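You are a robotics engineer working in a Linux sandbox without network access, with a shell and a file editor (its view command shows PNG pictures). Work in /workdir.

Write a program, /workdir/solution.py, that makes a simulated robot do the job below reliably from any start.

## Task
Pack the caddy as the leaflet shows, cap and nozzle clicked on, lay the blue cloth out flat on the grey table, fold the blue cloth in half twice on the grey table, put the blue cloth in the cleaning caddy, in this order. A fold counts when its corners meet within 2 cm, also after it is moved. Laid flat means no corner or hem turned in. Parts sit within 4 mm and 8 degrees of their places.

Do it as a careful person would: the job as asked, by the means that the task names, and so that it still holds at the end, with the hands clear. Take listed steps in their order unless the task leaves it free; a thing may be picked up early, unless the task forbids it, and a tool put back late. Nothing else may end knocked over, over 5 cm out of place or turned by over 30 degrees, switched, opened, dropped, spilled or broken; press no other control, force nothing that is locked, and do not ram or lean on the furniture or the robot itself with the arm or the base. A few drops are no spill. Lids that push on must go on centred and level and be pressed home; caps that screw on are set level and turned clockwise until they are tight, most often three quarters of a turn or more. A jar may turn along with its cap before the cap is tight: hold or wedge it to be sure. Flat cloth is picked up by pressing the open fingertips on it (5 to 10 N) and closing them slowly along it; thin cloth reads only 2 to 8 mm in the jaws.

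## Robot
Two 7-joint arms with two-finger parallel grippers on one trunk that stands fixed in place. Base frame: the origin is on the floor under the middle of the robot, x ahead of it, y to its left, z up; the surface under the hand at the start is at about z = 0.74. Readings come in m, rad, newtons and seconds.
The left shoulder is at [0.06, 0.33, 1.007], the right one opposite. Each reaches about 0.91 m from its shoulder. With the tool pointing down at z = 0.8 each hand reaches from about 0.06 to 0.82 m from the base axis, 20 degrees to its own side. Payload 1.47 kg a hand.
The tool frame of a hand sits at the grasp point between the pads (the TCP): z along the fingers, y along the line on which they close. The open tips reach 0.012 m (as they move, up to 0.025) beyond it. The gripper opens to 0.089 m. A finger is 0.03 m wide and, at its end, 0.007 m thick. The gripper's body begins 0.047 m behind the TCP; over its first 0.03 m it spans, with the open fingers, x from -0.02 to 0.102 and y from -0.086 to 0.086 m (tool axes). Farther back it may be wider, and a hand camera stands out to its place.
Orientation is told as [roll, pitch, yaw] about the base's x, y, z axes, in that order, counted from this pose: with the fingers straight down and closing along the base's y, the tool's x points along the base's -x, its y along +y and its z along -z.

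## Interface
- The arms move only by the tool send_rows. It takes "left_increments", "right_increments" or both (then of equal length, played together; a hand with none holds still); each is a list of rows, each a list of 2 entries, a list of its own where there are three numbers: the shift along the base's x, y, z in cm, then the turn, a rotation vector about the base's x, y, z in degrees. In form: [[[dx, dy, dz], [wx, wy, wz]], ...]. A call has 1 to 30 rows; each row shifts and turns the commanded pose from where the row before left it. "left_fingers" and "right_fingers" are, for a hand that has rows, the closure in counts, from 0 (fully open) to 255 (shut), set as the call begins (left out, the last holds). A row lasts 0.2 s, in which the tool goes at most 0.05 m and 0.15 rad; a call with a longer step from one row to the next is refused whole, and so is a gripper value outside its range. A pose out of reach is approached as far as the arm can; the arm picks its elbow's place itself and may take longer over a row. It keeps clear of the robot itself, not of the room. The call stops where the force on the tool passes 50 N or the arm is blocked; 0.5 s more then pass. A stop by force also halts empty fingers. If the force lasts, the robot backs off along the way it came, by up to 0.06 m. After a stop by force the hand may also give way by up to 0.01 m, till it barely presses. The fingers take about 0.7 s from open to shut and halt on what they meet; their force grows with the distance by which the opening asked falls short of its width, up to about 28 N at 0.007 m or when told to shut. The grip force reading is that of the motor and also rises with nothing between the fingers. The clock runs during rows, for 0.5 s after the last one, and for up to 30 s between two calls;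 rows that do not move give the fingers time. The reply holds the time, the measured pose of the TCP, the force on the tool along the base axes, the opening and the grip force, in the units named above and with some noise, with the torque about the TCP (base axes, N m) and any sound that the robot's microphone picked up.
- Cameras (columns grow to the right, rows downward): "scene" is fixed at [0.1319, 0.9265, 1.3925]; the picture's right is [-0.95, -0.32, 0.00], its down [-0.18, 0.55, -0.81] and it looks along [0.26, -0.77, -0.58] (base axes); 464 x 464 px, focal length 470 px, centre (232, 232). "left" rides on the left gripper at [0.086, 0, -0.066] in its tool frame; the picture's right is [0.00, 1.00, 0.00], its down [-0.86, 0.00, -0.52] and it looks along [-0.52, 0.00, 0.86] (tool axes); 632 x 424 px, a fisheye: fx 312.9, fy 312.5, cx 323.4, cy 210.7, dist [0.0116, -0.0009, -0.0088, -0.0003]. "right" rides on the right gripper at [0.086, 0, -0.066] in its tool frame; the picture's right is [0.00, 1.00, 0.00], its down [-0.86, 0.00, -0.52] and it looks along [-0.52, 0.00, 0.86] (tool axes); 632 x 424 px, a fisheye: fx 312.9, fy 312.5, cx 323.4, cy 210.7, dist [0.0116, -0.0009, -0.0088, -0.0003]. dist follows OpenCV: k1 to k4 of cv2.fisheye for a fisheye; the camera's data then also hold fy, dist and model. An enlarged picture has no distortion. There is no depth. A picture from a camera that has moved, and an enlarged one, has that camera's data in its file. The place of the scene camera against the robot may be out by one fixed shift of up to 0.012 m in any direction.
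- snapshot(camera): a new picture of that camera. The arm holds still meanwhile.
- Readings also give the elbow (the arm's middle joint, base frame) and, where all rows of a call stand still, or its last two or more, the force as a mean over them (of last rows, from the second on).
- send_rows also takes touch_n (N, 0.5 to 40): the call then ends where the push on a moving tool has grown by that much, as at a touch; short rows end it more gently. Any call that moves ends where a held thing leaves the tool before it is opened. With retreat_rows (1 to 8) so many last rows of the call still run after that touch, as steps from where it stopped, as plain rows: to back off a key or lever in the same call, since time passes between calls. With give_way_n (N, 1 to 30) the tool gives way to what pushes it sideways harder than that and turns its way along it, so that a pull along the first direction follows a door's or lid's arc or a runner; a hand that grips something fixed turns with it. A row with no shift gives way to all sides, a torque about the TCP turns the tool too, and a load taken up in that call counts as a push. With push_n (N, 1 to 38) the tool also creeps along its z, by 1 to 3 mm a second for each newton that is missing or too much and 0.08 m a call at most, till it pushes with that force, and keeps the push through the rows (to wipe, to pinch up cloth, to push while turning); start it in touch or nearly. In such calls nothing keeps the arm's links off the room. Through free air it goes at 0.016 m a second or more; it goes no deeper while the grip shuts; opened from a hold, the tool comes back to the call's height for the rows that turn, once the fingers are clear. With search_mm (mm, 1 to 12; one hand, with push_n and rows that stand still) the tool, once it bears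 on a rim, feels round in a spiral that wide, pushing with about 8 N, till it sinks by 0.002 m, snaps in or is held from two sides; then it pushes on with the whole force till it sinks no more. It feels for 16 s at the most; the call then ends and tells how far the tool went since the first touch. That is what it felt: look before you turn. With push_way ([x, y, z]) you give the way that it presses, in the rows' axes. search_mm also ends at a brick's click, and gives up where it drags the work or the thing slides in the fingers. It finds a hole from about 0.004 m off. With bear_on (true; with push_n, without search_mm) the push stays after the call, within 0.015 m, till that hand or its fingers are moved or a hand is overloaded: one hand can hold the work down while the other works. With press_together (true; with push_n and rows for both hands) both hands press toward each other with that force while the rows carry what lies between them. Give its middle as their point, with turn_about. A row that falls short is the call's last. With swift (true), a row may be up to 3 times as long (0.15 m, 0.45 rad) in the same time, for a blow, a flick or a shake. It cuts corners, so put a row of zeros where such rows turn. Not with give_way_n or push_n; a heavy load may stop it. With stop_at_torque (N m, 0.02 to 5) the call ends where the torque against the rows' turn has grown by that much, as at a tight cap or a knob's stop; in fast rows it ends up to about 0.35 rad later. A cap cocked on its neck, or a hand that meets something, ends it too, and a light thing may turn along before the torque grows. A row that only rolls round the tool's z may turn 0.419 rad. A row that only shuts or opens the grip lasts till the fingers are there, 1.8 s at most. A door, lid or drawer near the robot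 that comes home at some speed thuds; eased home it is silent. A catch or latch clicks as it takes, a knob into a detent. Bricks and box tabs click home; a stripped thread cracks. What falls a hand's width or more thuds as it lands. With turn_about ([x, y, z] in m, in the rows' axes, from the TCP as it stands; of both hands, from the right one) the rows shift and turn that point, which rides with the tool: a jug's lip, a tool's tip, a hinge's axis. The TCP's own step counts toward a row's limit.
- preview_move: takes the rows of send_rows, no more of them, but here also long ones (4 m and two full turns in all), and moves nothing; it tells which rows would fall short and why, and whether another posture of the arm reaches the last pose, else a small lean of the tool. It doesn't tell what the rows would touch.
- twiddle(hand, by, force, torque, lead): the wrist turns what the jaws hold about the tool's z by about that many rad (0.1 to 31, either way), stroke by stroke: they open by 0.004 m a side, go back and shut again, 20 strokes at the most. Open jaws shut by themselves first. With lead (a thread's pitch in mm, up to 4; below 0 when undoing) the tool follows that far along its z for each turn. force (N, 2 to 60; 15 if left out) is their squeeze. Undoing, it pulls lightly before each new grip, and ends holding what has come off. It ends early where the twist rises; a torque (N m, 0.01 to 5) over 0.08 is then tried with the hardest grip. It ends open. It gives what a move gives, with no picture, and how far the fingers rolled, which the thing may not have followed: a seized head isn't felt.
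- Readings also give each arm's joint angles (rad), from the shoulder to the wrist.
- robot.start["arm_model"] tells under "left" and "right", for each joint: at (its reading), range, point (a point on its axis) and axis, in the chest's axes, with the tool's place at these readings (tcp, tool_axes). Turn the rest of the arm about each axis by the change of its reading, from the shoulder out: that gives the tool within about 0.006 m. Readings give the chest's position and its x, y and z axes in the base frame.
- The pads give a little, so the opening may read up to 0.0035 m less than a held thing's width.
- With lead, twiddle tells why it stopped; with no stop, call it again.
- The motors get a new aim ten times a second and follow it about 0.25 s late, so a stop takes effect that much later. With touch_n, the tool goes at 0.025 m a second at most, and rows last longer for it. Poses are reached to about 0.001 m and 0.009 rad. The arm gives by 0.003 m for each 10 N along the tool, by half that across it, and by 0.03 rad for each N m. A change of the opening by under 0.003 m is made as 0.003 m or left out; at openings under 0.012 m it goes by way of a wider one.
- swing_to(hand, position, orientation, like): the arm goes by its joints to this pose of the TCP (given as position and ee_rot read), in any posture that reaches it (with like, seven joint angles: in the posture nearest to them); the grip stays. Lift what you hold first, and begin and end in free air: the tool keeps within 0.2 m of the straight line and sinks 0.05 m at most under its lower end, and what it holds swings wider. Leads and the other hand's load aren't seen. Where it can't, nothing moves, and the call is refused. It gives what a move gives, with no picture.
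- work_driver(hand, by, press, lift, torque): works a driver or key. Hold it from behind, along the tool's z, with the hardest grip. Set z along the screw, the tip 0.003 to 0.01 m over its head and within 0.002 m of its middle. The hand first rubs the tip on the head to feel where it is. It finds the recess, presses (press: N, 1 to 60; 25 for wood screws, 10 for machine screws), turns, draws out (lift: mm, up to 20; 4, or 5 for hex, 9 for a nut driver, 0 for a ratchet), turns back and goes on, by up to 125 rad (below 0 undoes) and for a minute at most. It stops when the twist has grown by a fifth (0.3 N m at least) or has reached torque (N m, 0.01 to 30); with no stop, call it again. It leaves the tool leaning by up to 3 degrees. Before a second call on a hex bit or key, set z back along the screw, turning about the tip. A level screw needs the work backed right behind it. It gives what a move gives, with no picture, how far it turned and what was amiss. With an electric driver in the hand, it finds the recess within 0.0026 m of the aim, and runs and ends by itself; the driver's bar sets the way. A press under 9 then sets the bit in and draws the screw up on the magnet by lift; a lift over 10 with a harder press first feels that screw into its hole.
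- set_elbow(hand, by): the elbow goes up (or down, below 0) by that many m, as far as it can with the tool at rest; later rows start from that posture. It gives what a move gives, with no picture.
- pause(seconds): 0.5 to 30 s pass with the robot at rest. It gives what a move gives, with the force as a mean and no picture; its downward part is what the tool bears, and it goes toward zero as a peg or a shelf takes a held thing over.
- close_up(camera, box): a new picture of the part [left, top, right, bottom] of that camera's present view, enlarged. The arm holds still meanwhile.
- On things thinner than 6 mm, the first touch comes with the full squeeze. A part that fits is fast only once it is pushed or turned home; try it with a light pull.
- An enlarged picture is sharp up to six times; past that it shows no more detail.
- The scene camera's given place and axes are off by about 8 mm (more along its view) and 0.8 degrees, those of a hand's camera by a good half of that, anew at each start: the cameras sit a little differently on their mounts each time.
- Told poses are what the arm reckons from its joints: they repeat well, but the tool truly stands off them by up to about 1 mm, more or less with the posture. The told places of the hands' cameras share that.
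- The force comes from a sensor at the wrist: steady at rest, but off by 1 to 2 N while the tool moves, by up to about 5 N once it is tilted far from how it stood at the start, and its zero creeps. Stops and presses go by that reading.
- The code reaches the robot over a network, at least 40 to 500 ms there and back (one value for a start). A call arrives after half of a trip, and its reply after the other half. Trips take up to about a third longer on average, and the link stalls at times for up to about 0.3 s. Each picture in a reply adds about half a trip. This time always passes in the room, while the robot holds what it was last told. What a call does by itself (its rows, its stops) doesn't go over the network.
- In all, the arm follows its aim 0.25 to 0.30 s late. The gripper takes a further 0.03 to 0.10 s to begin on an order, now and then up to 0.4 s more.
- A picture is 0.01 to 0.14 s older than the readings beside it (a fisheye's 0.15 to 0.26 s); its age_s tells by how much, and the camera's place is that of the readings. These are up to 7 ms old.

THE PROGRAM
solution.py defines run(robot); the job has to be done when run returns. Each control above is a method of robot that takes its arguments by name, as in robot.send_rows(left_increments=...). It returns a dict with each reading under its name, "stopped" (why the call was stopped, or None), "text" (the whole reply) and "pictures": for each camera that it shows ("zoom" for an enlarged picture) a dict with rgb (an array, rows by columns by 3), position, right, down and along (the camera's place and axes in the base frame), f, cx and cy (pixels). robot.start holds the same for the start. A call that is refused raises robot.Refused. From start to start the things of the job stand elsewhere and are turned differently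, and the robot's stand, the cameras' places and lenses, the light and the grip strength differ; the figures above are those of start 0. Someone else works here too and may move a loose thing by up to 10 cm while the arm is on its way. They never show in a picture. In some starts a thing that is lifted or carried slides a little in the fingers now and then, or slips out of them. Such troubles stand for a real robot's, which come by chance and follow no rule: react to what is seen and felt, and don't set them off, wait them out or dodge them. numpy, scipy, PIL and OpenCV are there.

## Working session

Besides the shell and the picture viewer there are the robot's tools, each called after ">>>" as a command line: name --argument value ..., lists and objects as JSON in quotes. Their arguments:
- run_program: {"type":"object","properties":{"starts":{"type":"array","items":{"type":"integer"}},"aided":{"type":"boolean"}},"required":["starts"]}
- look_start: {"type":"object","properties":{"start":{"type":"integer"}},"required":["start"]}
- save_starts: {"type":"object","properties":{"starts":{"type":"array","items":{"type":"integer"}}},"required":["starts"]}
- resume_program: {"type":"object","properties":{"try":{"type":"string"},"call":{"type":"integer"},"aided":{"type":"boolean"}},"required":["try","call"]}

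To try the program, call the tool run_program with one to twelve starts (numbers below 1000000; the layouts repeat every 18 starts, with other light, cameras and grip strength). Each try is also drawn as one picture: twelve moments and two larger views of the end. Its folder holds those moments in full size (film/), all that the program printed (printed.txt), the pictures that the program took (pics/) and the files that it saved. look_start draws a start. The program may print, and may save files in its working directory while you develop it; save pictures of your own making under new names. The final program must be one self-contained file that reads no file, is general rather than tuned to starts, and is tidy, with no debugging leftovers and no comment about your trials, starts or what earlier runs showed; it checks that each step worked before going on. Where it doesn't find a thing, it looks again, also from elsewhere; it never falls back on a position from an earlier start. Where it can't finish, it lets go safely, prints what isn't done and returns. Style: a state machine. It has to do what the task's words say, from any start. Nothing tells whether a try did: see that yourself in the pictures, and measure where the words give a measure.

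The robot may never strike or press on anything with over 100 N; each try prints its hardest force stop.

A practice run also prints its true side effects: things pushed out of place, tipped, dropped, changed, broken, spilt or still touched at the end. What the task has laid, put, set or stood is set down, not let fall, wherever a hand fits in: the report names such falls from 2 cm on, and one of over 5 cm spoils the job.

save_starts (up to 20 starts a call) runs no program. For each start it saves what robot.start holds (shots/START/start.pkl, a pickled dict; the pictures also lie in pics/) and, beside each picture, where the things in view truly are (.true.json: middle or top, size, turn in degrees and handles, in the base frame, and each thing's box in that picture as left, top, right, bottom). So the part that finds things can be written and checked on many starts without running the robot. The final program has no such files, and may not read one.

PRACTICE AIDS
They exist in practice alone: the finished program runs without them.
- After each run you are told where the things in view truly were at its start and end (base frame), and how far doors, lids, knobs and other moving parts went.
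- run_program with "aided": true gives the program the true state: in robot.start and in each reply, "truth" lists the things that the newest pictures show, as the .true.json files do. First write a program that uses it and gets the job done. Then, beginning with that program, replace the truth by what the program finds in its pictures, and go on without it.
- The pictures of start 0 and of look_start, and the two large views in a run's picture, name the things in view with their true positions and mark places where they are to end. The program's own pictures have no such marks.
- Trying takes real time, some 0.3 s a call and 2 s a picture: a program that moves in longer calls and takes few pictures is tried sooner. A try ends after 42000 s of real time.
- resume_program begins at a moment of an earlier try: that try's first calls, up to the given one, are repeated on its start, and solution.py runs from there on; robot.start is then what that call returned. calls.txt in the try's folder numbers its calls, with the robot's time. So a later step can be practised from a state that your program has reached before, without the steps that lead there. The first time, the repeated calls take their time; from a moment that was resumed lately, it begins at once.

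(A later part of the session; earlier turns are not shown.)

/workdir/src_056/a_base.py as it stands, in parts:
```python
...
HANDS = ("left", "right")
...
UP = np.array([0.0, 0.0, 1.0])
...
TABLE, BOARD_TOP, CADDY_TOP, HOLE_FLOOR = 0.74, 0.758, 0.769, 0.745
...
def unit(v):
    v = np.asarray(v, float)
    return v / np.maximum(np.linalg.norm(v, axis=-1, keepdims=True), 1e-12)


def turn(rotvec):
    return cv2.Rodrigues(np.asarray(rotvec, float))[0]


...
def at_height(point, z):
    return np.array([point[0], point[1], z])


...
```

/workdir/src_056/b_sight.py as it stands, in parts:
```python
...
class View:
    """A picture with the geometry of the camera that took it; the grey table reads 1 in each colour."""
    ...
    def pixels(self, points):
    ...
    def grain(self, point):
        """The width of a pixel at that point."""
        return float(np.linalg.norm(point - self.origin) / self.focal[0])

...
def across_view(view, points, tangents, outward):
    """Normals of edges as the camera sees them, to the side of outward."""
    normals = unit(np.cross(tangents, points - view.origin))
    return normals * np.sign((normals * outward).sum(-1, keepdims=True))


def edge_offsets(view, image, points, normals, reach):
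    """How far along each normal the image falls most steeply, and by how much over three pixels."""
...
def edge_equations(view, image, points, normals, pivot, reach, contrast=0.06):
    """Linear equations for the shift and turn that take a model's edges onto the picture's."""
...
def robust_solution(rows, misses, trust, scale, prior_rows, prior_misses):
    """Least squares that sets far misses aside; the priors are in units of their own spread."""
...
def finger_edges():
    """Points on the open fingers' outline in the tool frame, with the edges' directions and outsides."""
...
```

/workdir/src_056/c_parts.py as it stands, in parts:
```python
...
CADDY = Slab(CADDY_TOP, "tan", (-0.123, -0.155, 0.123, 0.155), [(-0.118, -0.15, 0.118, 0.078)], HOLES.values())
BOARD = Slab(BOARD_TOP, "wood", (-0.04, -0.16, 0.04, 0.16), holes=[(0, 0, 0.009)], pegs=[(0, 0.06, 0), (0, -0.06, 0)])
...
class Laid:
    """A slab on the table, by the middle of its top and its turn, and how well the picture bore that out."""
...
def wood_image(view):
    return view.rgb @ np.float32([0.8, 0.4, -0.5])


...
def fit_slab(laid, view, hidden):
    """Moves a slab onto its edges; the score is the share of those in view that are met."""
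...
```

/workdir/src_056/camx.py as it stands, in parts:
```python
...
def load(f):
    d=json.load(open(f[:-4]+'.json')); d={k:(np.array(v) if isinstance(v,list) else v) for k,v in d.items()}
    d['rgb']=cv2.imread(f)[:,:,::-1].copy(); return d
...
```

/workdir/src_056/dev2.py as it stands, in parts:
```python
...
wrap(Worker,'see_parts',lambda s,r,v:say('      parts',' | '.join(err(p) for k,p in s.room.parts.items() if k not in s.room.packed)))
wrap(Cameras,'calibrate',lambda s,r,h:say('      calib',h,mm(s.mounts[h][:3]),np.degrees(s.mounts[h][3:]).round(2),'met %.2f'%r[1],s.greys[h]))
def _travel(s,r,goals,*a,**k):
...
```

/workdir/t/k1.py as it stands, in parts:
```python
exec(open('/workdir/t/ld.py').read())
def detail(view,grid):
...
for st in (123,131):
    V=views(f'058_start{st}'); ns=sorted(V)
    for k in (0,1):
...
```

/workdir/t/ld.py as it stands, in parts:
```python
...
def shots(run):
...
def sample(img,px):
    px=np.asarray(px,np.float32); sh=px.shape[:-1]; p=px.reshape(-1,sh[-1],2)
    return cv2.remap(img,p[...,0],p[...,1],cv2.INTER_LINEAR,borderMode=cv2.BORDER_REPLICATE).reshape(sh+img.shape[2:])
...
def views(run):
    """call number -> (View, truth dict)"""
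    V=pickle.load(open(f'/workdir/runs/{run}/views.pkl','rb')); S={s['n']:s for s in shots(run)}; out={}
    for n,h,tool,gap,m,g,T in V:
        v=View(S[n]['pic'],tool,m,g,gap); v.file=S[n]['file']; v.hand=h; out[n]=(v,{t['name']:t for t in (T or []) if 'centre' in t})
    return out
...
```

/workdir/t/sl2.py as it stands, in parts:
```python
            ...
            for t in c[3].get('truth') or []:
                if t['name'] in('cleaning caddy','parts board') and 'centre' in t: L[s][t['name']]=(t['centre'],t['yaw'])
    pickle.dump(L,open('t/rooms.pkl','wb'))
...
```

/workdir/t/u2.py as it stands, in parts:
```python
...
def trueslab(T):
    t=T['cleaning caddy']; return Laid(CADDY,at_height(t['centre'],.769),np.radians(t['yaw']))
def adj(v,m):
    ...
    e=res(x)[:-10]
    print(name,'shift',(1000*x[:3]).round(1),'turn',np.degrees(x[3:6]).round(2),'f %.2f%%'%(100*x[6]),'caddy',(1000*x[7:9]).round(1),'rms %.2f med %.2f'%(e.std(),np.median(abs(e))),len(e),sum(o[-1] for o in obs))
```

View /workdir/v/a.png

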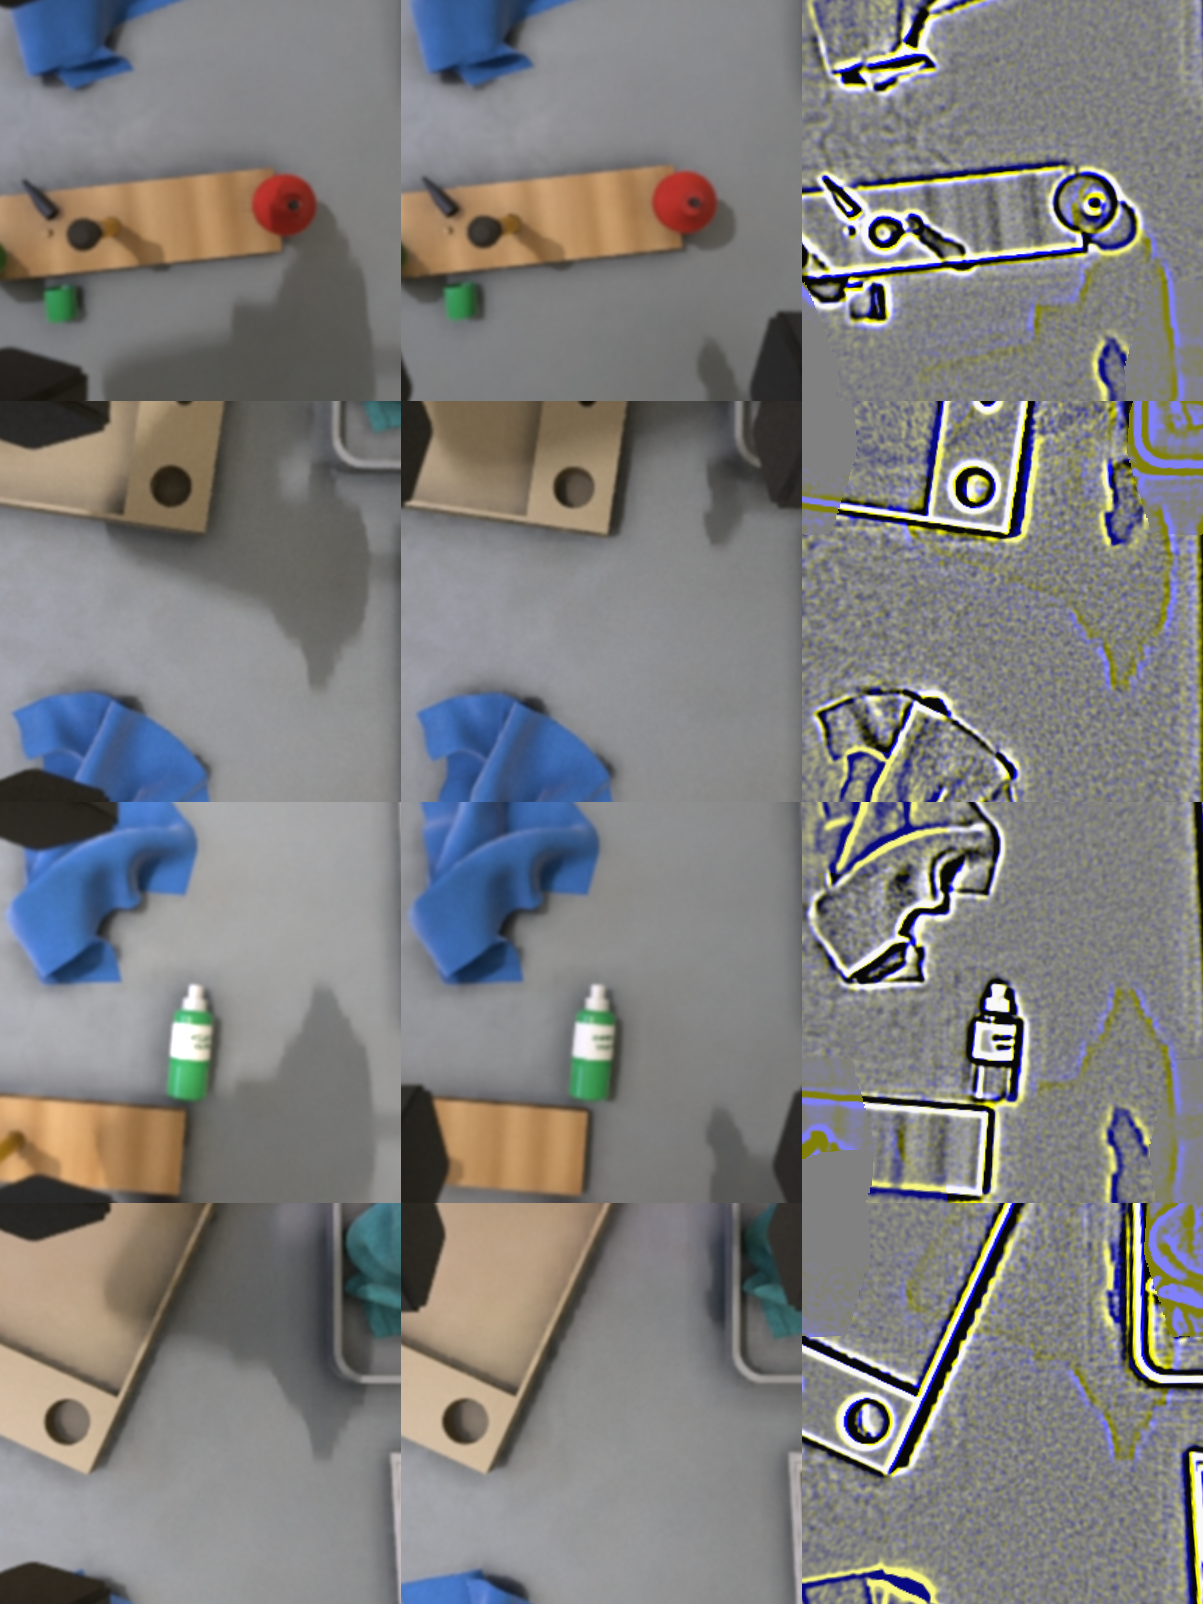

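```bash
cd /workdir && cat > t/k2.py <<'E'
exec(open('/workdir/t/ld.py').read())
def table_shift(first, second):
    """How far the table seems to have shifted between two views from one point; not a number if they don't tell."""
    steps = 0.001 * np.arange(-200, 201)
    grid = at_height(first.origin, TABLE) + np.dstack([*np.meshgrid(steps, steps), np.zeros((401, 401))])
    details = []
    for view in (first, second):
        light = np.log(view.rgb.sum(2) + 0.1)
        detail = np.clip(light - cv2.GaussianBlur(light, (0, 0), 2.5), -0.04, 0.04)
        details.append(np.nan_to_num(view.sample(detail * ~cv2.dilate(np.uint8(view.fingers), np.ones((25, 25))).astype(bool), grid)))
    scores = cv2.matchTemplate(details[1], details[0][16:-16, 16:-16], cv2.TM_CCOEFF_NORMED)
    _, best, _, place = cv2.minMaxLoc(cv2.resize(scores, None, fx=10, fy=10, interpolation=cv2.INTER_CUBIC))
    return 0.001 * ((np.array(place) + 0.5) / 10 - 16.5), best
def fine2(pictures, tool, mount, grey, rows2, aim, sig):
    p, R = tool
    points, tangents, outward = (a @ R.T for a in finger_edges())
    spread, blur, met = np.r_[[0.02] * 3, [0.007] * 3, 0.0001], 0.0, 0.0
    for reach in (0.003, 0.002, 0.001, 0.0006, 0.0005):
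        parts = []
        for picture in pictures:
            view = View(picture, tool, mount, grey)
            normals = across_view(view, p + points, tangents, outward)
            parts.append(edge_equations(view, -view.rgb.max(2), p + points, normals, view.origin, reach))
        rows, misses, trust = (np.concatenate(column) for column in zip(*parts))
        rows = np.c_[-rows[:, :3] @ R, -rows[:, 3:] @ R, np.ones(len(rows))]
        step, met = robust_solution(rows, misses - blur, trust, reach / 8, np.r_[np.diag(1 / spread),np.c_[rows2,[0,0]]/sig],
                                    np.r_[-np.r_[mount, blur] / spread,(aim-rows2@mount)/sig])
        mount, blur = mount + step[:6], blur + step[6]
    return mount, met * len(pictures)
def J(v):
    R=v.tool[1]; h=(TABLE-v.origin[2])*UP
    return np.c_[R,np.cross(R.T,h).T][:2]
E_={}
for st in (123,124,125,126,127,128,129,131):
    V=views(f'058_start{st}'); ns=sorted(V); S=shots(f'058_start{st}'); raw={s['n']:s for s in S}
    VV={n:x for n,*x in pickle.load(open(f'/workdir/runs/058_start{st}/views.pkl','rb'))}
    for k,h in enumerate(HANDS):
        a,b=V[ns[k]][0],V[ns[k+2]][0]; m0,grey=VV[ns[k]][3:5]
        s,best=table_shift(a,b); rows=J(a)-J(b)
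        own=[x for x in S if x['hand']==h]
        ms={'old':m0}
        for sig in (.0005,.001):
            ms[sig],met=fine2([x['pic'] for x in own[1:3]],own[1]['pose'],m0,grey,rows,rows@m0+s,sig)
        s2,_=table_shift(*(View(raw[n]['pic'],V[n][0].tool,ms[.0005],grey) for n in (ns[k],ns[k+2])))
        print(st,h,'shift',(1000*s).round(1),'%.2f'%best,'->',(1000*s2).round(1),'met %.2f'%met,(1000*(ms[.0005]-m0)[:3]).round(1),np.degrees(m0[3:]).round(2),np.degrees(ms[.0005][3:]).round(2))
        slab,nm=((BOARD,'parts board'),(CADDY,'cleaning caddy'))[k]
        for key,m in ms.items():
            line=''
            for i,n in enumerate(ns[4+k::2]):
                T=V[n][1]; t=T.get(nm) or V[ns[4+k]][1][nm]; v=View(raw[n]['pic'],V[n][0].tool,m,grey)
                true=Laid(slab,at_height(t['centre'],slab.top),np.radians(t['yaw'])); l=fit_slab(true,v,v.fingers)
                e=1000*(l.centre-true.centre); line+=' | %5.1f %5.1f %4.1f s%.2f'%(*e,l.score); E_.setdefault((key,h,i>0),[]).append((np.hypot(*e[:2]),l.score))
            if key!=.001: print('     %6s'%key,line)
for k,v in sorted(E_.items(),key=str): v=np.array(v); print(k,'rms %.2f max %.2f score mean %.2f min %.2f'%(np.sqrt((v[:,0]**2).mean()),v[:,0].max(),v[:,1].mean(),v[:,1].min()))
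E
python3 t/k2.py
```

```text
123 left shift [-1.1 -2.6] 0.81 -> [ 0.2 -0.1] met 0.79 [ 0.3 -0.3  0.4] [-0.25 -0.07  0.13] [-0.35 -0.37  0.01]
        old  |   2.4   0.7  0.0 s0.85 |   1.5  -0.7 -0.1 s0.74 |   2.3   0.2 -0.1 s0.85 |   0.8   0.6 -0.1 s0.73
     0.0005  |   0.9   0.2  0.0 s0.85 |   1.4   0.0 -0.1 s0.74 |   1.1   0.3 -0.1 s0.88 |   0.7  -0.2 -0.1 s0.73
123 right shift [2.3 1.2] 0.54 -> [-0.2 -0.2] met 0.78 [-0.1  0.8 -0.1] [-0.2  -0.07  0.22] [0.07 0.03 0.46]
        old  |  -2.6  -3.1 -0.2 s0.86 |  -1.8  -0.5 -0.2 s0.70 |  -1.5  -0.4 -0.2 s0.55 |  -1.7   0.2 -0.1 s0.57
     0.0005  |  -2.2  -1.5 -0.2 s0.87 |  -0.9  -0.1 -0.5 s0.77 |  -1.3   0.3 -0.4 s0.55 |  -2.0   0.4 -0.2 s0.49
124 left shift [ 0.6 -0.4] 0.67 -> [-0.1  0.1] met 0.83 [-0.  -0.3 -0. ] [ 0.65  0.22 -0.38] [ 0.58  0.24 -0.46]
        old  |  -1.4   0.8 -0.0 s0.86 |  -1.2   0.6 -0.1 s0.74 |   0.3   0.7 -0.0 s0.69 |   0.0  -0.1 -0.1 s0.71
     0.0005  |  -1.3   0.3 -0.0 s0.86 |  -1.5   0.7 -0.1 s0.68 |   0.3   0.5 -0.0 s0.70 |  -2.3   0.2 -0.1 s0.75
124 right shift [-2.7 -0.9] 0.72 -> [ 0.2 -0.2] met 0.79 [ 0.2 -0.7  0.2] [-0.23 -0.06  0.12] [-0.47 -0.21 -0.14]
        old  |   1.0   0.9 -0.1 s0.98 |   1.2  -0.4 -0.2 s0.99 |   0.0   0.3 -0.4 s0.96 |  -0.8  -0.6 -0.6 s0.95
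     0.0005  |   0.2  -0.8 -0.0 s1.00 |   0.5  -0.4 -0.3 s0.99 |  -0.1  -0.4 -0.2 s0.97 |  -0.1  -0.8 -0.4 s0.99
125 left shift [-0.4  2.3] 0.72 -> [ 0.1 -0.2] met 0.90 [-0.1  0.6 -0.3] [-0.12  0.13  0.09] [0.06 0.29 0.28]
        old  |  -1.5   0.1 -0.0 s0.90 |  -2.0   1.9 -0.1 s0.73 |  -1.0   0.5 -0.1 s0.95 |   0.9  -0.5 -0.0 s0.58
     0.0005  |  -0.5   1.4 -0.0 s0.91 |  -1.1   1.4 -0.1 s0.84 |  -0.3   0.7 -0.1 s0.95 |   0.4  -0.1 -0.1 s0.82
125 right shift [-1.6  1.6] 0.56 -> [0.1 0.2] met 0.87 [0.3 0.  0.4] [ 0.29 -0.12 -0.37] [ 0.31 -0.39 -0.36]
        old  |  -0.3   1.8 -0.2 s0.98 |  -0.5   0.1 -0.2 s0.83 |   0.4   2.0 -0.3 s0.94 |  -1.1   2.9 -0.5 s0.97
     0.0005  |  -1.8   1.9 -0.2 s0.92 |  -0.8   0.6 -0.1 s0.77 |  -0.3   2.1 -0.2 s0.85 |  -1.0   2.2 -0.4 s0.82
126 left shift [1.4 0.1] 0.62 -> [-0.1 -0.2] met 0.95 [-0.1 -0.2 -0.2] [ 0.32  0.23 -0.37] [ 0.24  0.35 -0.44]
        old  |  -0.1   0.4 -0.0 s0.85 |   2.4   1.3 -0.0 s0.56 |   0.4   1.6 -0.1 s0.79 |   0.2   0.9 -0.0 s0.86
     0.0005  |   0.6  -0.1 -0.0 s0.85 |   1.9   0.8 -0.0 s0.72 |   0.7   1.3 -0.1 s0.85 |   0.6   1.1 -0.0 s0.84
126 right shift [-4.6  2.3] 0.59 -> [ 0.4 -0.2] met 0.80 [ 0.7 -0.6  0.9] [0.24 0.15 0.01] [ 0.06 -0.45 -0.16]
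        old  |   3.3   0.2 -0.0 s1.00 |   1.7  -1.8 -0.2 s0.91 |   1.4   0.7 -0.1 s0.99 |  -0.8   1.3 -0.3 s0.97
     0.0005  |   0.0  -0.9 -0.2 s0.96 |   0.7  -0.8 -0.2 s0.80 |   0.0   0.2 -0.2 s0.86 |  -0.3  -0.4 -0.4 s0.96
127 left shift [-3.2 -3.4] 0.58 -> [0.4 0.2] met 0.82 [0.6 0.  0.9] [-0.72  0.12  0.09] [-0.73 -0.45  0.08]
        old  |   2.6  -0.3 -0.0 s0.89 |  -0.0  -1.6 -0.0 s0.64 |   2.0  -0.8 -0.0 s0.81 |   1.2   0.6 -0.1 s0.73
     0.0005  |  -0.4  -0.4 -0.0 s0.80 |   0.5  -0.3 -0.0 s0.52 |  -0.0  -0.6 -0.0 s0.67 |   0.4  -0.9 -0.0 s0.48
127 right shift [-0.4 -0.6] 0.67 -> [ 0.2 -0.2] met 0.80 [-0.  -0.2 -0. ] [0.03 0.07 0.19] [-0.04  0.08  0.12]
        old  |  -0.3   1.1 -0.1 s0.96 |  -0.7   0.1 -0.6 s0.98 |  -0.5   0.3 -0.7 s0.98 |  -0.3   0.6 -0.3 s0.88
     0.0005  |  -0.3   0.6 -0.2 s0.95 |  -0.9  -0.1 -0.6 s0.97 |  -0.4   0.2 -0.6 s0.92 |  -0.2   0.7 -0.3 s0.86
128 left shift [-0.8 -0.2] 0.67 -> [-0.1  0.2] met 0.78 [0.1 0.1 0.1] [0.07 0.03 0.01] [ 0.11 -0.06  0.05]
        old  |   0.4   0.3 -0.0 s0.80 |  -1.4   0.3 -0.1 s0.67 |   1.3   0.7 -0.0 s0.89 |  -1.0   0.2 -0.0 s0.55
     0.0005  |  -0.3   0.6 -0.0 s0.80 |  -1.3   0.6 -0.0 s0.63 |   1.1   0.8 -0.0 s0.87 |  -1.4  -0.1 -0.0 s0.59
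128 right shift [-2.3  0.4] 0.63 -> [ 0.4 -0.2] met 0.80 [ 0.3 -0.4  0.4] [0.07 0.04 0.41] [-0.06 -0.2   0.29]
        old  |   0.8   0.6 -0.1 s1.00 |   1.3  -0.7 -0.5 s0.99 |   0.5   0.5 -0.4 s0.98 |  -0.6   0.4 -0.2 s1.00
     0.0005  |  -0.6  -0.3 -0.2 s0.96 |   0.6  -0.2 -0.5 s0.92 |   0.2   0.0 -0.2 s0.83 |  -0.4  -0.2 -0.2 s0.99
129 left shift [-0.1 -2.3] 0.82 -> [-0.1  0.1] met 0.89 [ 0.2 -0.5  0.4] [ 0.45  0.04 -0.55] [ 0.3  -0.18 -0.69]
        old  |   2.1   1.9 -0.0 s0.75 |   2.4  -0.5 -0.0 s0.62 |   2.2   0.5 -0.0 s0.72 |   0.7   0.5 -0.0 s0.65
     0.0005  |   0.8   1.0  0.0 s0.74 |   1.9   0.1 -0.0 s0.53 |   1.4   0.4 -0.0 s0.73 |   1.0  -0.2 -0.0 s0.55
129 right shift [-4.1 -1.4] 0.67 -> [ 0.4 -0.2] met 0.80 [ 0.2 -1.2  0.4] [-0.12  0.03  0.09] [-0.5  -0.2  -0.27]
        old  |   2.5   1.8 -0.0 s0.99 |   2.8  -0.3  0.1 s0.94 |   1.0   1.3 -0.1 s0.99 |  -0.7   0.2 -0.1 s0.99
     0.0005  |   1.4  -0.9  0.0 s0.99 |   1.3  -0.1 -0.4 s0.95 |   0.8   0.1 -0.2 s0.98 |   0.3  -0.4 -0.1 s0.96
131 left shift [1.4 0.1] 0.74 -> [ 0.1 -0.1] met 0.89 [-0.1 -0.2 -0.2] [-0.45  0.2   0.23] [-0.53  0.33  0.16]
        old  |  -2.1   0.6 -0.0 s0.84 |   0.9   1.7 -0.1 s0.79 |  -0.3   0.5 -0.0 s0.79 |   0.6   0.8 -0.0 s0.56
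     0.0005  |  -1.2   0.1 -0.0 s0.86 |   0.4   1.3 -0.1 s0.82 |  -0.0   0.3 -0.0 s0.87 |  -1.9   0.7 -0.0 s0.69
131 right shift [-2.6 -0.6] 0.70 -> [ 0.2 -0.4] met 0.84 [ 0.2 -0.7  0.3] [-0.16  0.05  0.15] [-0.38 -0.12 -0.06]
        old  |   1.2   3.0 -0.2 s0.97 |   0.8  -0.2 -0.3 s0.87 |   0.7   1.1 -0.2 s0.76 |  -0.6   1.3 -0.5 s0.85
     0.0005  |   0.1   1.4 -0.3 s0.96 |   0.4   0.1 -0.2 s0.77 |   0.3   0.6 -0.3 s0.74 |   0.0   1.0 -0.6 s0.95
('old', 'left', False) rms 1.98 max 2.85 score mean 0.84 min 0.75
('old', 'left', True) rms 1.64 max 2.81 score mean 0.72 min 0.55
('old', 'right', False) rms 2.63 max 4.10 score mean 0.97 min 0.86
('old', 'right', True) rms 1.53 max 3.10 score mean 0.90 min 0.55
(0.0005, 'left', False) rms 1.06 max 1.48 score mean 0.83 min 0.74
(0.0005, 'left', True) rms 1.35 max 2.28 score mean 0.73 min 0.48
(0.0005, 'right', False) rms 1.61 max 2.64 score mean 0.95 min 0.87
(0.0005, 'right', True) rms 1.06 max 2.43 score mean 0.86 min 0.49
(0.001, 'left', False) rms 1.11 max 1.48 score mean 0.83 min 0.75
(0.001, 'left', True) rms 1.31 max 2.20 score mean 0.72 min 0.51
(0.001, 'right', False) rms 1.59 max 2.70 score mean 0.96 min 0.86
(0.001, 'right', True) rms 1.09 max 2.51 score mean 0.87 min 0.49
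```

```bash
cd /workdir && cat > t/k3.py <<'E'
exec(open('/workdir/t/ld.py').read())
import copy
from scipy.optimize import least_squares
def adj(v,m):
    w=copy.copy(v); R=v.tool[1]; w.origin=v.origin+R@m[:3]; w.axes=v.axes@turn(R@m[3:6]).T; w.focal=v.focal*(1+m[6]); w.centre=v.centre+m[7:9]*v.focal; return w
for st in (123,124,125,126,127,128,129,131):
    V=views(f'058_start{st}'); ns=sorted(V)[5::2]
    t=V[ns[0]][1]['cleaning caddy']; base=Laid(CADDY,at_height(t['centre'],.769),np.radians(t['yaw']))
    print(st,'f',V[ns[0]][0].focal,V[ns[0]][0].centre,V[ns[0]][0].fisheye)
    for name,sp in (('none',[1e-6]*9),('mount',[.01]*3+[.02]*3+[1e-6]*3),('focal',[1e-6]*6+[.05]+[1e-6]*2),('both',[.01]*3+[.02]*3+[.05]+[1e-6]*2),('all',[.01]*3+[.02]*3+[.05]+[.03]*2)):
        x=np.zeros(12); spread=np.r_[sp,.002,.002,.01]
        for reach in (.005,.004,.003,.002,.0015,.0015):
            obs=[]
            laid=Laid(CADDY,base.centre+[x[9],x[10],0],base.yaw+x[11])
            for n in ns:
                v=adj(V[n][0],x); shown=v.sample(v.fingers,laid.place(CADDY.edge_points))<.5
                pts,out=laid.place(CADDY.edge_points[shown]),CADDY.edge_outward[shown]@turn(laid.yaw*UP).T
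                nr=across_view(v,pts,np.cross(UP,out),out); off,fall=edge_offsets(v,wood_image(v),pts,nr,max(reach,2*v.grain(laid.centre)))
                ok=fall>.05; px=v.pixels(pts+off[:,None]*nr); d=unit(v.pixels(pts+.001*nr)-v.pixels(pts))
                obs.append((n,CADDY.edge_points[shown][ok],px[ok],d[ok],shown.sum()))
            def res(x):
                l=Laid(CADDY,base.centre+[x[9],x[10],0],base.yaw+x[11])
                return np.concatenate([((adj(V[n][0],x).pixels(l.place(P))-px)*d).sum(1) for n,P,px,d,_ in obs]+[x/spread*.5])
            r=least_squares(res,x,loss='soft_l1',f_scale=.5,x_scale=np.maximum(spread,1e-4)); x=r.x
        e=res(x)[:-12]
        print('   %5s'%name,'shift',(1000*x[:3]).round(1),'turn',np.degrees(x[3:6]).round(2),'f %.2f%%'%(100*x[6]),'pp',(313*x[7:9]).round(1),'caddy',(1000*x[9:11]).round(1),'rms %.2f med %.2f'%(e.std(),np.median(abs(e))),len(e),sum(o[-1] for o in obs))
E
python3 t/k3.py
```

```text
123 f [312.9 312.5] [323.4 210.7] [ 0.0116 -0.0009 -0.0088 -0.0003]
    none shift [ 0. -0. -0.] turn [0. 0. 0.] f -0.00% pp [0. 0.] caddy [-1.7 -1. ] rms 1.00 med 0.85 846 887
   mount shift [-1.4  2.2 -2.6] turn [0.05 0.5  1.68] f -0.00% pp [0. 0.] caddy [-1.4  0.9] rms 0.35 med 0.21 880 881
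   focal shift [-0. -0. -0.] turn [0. 0. 0.] f -0.62% pp [0. 0.] caddy [-1.3 -0.9] rms 0.87 med 0.55 889 890
    both shift [-1.6  2.2 -2.1] turn [0.04 0.49 1.7 ] f -0.19% pp [0. 0.] caddy [-1.4  0.9] rms 0.35 med 0.22 884 885
     all shift [-1.8  2.2 -2.5] turn [-0.11  0.05  1.66] f -0.12% pp [1.  2.7] caddy [-1.4  1. ] rms 0.33 med 0.23 884 886
124 f [312.9 312.5] [323.4 210.7] [ 0.0116 -0.0009 -0.0088 -0.0003]
    none shift [-0.  0. -0.] turn [-0. -0. -0.] f -0.00% pp [-0. -0.] caddy [0.3 0.2] rms 0.80 med 0.57 842 842
   mount shift [ 0.6  0.6 -0.4] turn [-0.02 -0.15 -0.26] f -0.00% pp [-0.  0.] caddy [ 0.3 -0.6] rms 0.21 med 0.14 844 844
   focal shift [-0.  0. -0.] turn [-0. -0. -0.] f -0.26% pp [-0. -0.] caddy [0.2 0.2] rms 0.75 med 0.43 844 844
    both shift [ 0.6  0.6 -0.4] turn [-0.02 -0.15 -0.26] f -0.01% pp [-0.  0.] caddy [ 0.3 -0.6] rms 0.21 med 0.14 844 844
     all shift [ 0.6  0.5 -0.4] turn [-0.01 -0.2  -0.24] f -0.00% pp [-0.1  0.3] caddy [ 0.3 -0.6] rms 0.20 med 0.14 844 844
125 f [312.9 312.5] [323.4 210.7] [ 0.0116 -0.0009 -0.0088 -0.0003]
    none shift [-0.  0. -0.] turn [-0. -0. -0.] f -0.00% pp [-0. -0.] caddy [-0.5  1.8] rms 0.86 med 0.60 808 810
   mount shift [-1.1  0.3 -1.5] turn [ 0.17  0.06 -0.23] f -0.00% pp [0. 0.] caddy [-1.3  1.8] rms 0.22 med 0.13 807 809
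   focal shift [-0. -0. -0.] turn [ 0. -0.  0.] f -0.35% pp [ 0. -0.] caddy [-0.5  1.7] rms 0.78 med 0.40 808 812
    both shift [-1.5  0.4 -0.8] turn [ 0.19  0.05 -0.22] f -0.27% pp [0. 0.] caddy [-1.3  1.8] rms 0.22 med 0.13 807 809
     all shift [-1.5  0.5 -0.8] turn [-0.01  0.07 -0.34] f -0.26% pp [ 1.3 -0.1] caddy [-1.3  1.8] rms 0.21 med 0.14 807 809
126 f [312.9 312.5] [323.4 210.7] [ 0.0116 -0.0009 -0.0088 -0.0003]
    none shift [-0.  0. -0.] turn [-0. -0. -0.] f 0.00% pp [-0. -0.] caddy [1.5 0.6] rms 1.06 med 0.72 790 856
   mount shift [ 0.6  1.  -0.4] turn [ 0.05 -0.49 -0.01] f -0.00% pp [ 0. -0.] caddy [-0.  -0.5] rms 0.20 med 0.13 852 853
   focal shift [-0.  0. -0.] turn [-0. -0. -0.] f 0.02% pp [-0. -0.] caddy [1.4 0.6] rms 1.06 med 0.72 789 856
    both shift [ 0.5  1.  -0.1] turn [ 0.06 -0.5  -0.01] f -0.09% pp [ 0. -0.] caddy [-0.  -0.5] rms 0.20 med 0.13 853 854
     all shift [ 0.6  1.1 -0.1] turn [-0.07 -0.38 -0.1 ] f -0.08% pp [ 0.9 -0.7] caddy [-0.  -0.5] rms 0.20 med 0.13 852 853
127 f [312.9 312.5] [323.4 210.7] [ 0.0116 -0.0009 -0.0088 -0.0003]
    none shift [ 0. -0. -0.] turn [ 0. -0.  0.] f -0.00% pp [ 0. -0.] caddy [-0.5  0.5] rms 0.55 med 0.42 884 885
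   mount shift [-0.3 -0.3 -1.4] turn [ 0.22  0.16 -0.88] f -0.00% pp [-0.  0.] caddy [-1.1 -0.3] rms 0.24 med 0.15 884 884
   focal shift [-0. -0. -0.] turn [ 0. -0. -0.] f -0.32% pp [ 0. -0.] caddy [-0.4  0.4] rms 0.38 med 0.24 885 886
    both shift [-0.6 -0.5 -0.6] turn [ 0.21  0.14 -0.92] f -0.30% pp [-0.  0.] caddy [-1.2 -0.3] rms 0.23 med 0.14 884 884
     all shift [-0.7 -0.6 -0.7] turn [ 0.58  0.06 -0.68] f -0.25% pp [-2.5  0.5] caddy [-1.2 -0.3] rms 0.23 med 0.14 884 884
128 f [312.9 312.5] [323.4 210.7] [ 0.0116 -0.0009 -0.0088 -0.0003]
    none shift [-0.  0. -0.] turn [-0. -0. -0.] f -0.00% pp [-0. -0.] caddy [0.5 0.2] rms 0.70 med 0.44 864 864
   mount shift [-0.5  0.8 -0.9] turn [ 0.09  0.01 -0.24] f -0.00% pp [-0.  0.] caddy [-0.1 -0.4] rms 0.22 med 0.17 865 865
   focal shift [-0.  0. -0.] turn [-0. -0. -0.] f -0.14% pp [-0. -0.] caddy [0.5 0.2] rms 0.70 med 0.44 865 865
    both shift [-0.7  0.8 -0.4] turn [ 0.06  0.   -0.21] f -0.18% pp [-0.  0.] caddy [-0.1 -0.4] rms 0.21 med 0.16 865 865
     all shift [-0.8  0.7 -0.6] turn [ 0.2  -0.26 -0.09] f -0.15% pp [-1.   1.6] caddy [-0.  -0.5] rms 0.21 med 0.15 865 865
129 f [312.9 312.5] [323.4 210.7] [ 0.0116 -0.0009 -0.0088 -0.0003]
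    none shift [-0.  0. -0.] turn [-0. -0. -0.] f 0.00% pp [-0. -0.] caddy [1.3 1.1] rms 1.00 med 0.62 844 848
   mount shift [0.5 0.6 0. ] turn [-0.21 -0.26 -0.05] f 0.00% pp [ 0. -0.] caddy [ 1.  -0.5] rms 0.21 med 0.15 846 847
   focal shift [-0.  0. -0.] turn [-0. -0. -0.] f 0.02% pp [-0. -0.] caddy [1.3 1.1] rms 1.00 med 0.62 844 848
    both shift [ 0.7  0.6 -0.3] turn [-0.22 -0.25 -0.05] f 0.12% pp [ 0. -0.] caddy [ 1.  -0.5] rms 0.21 med 0.16 847 848
     all shift [ 0.7  0.6 -0.2] turn [-0.24 -0.25 -0.07] f 0.11% pp [ 0.1 -0. ] caddy [ 1.  -0.5] rms 0.21 med 0.15 847 848
131 f [312.9 312.5] [323.4 210.7] [ 0.0116 -0.0009 -0.0088 -0.0003]
    none shift [-0.  0. -0.] turn [-0. -0. -0.] f -0.00% pp [-0. -0.] caddy [0.4 1.3] rms 0.97 med 0.80 829 847
   mount shift [-0.8 -1.  -1.4] turn [-0.13  0.07 -0.58] f -0.00% pp [0. 0.] caddy [0.  0.8] rms 0.28 med 0.16 836 845
   focal shift [-0.  0. -0.] turn [-0. -0. -0.] f -0.43% pp [-0. -0.] caddy [0.1 1.4] rms 0.92 med 0.69 843 853
    both shift [-1. -1. -1.] turn [-0.13  0.07 -0.6 ] f -0.15% pp [0. 0.] caddy [0.1 0.8] rms 0.28 med 0.16 836 845
     all shift [-1.4 -0.9 -1.3] turn [-0.19 -0.33 -0.72] f -0.18% pp [0.7 2.7] caddy [0.1 0.9] rms 0.28 med 0.14 838 847
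```

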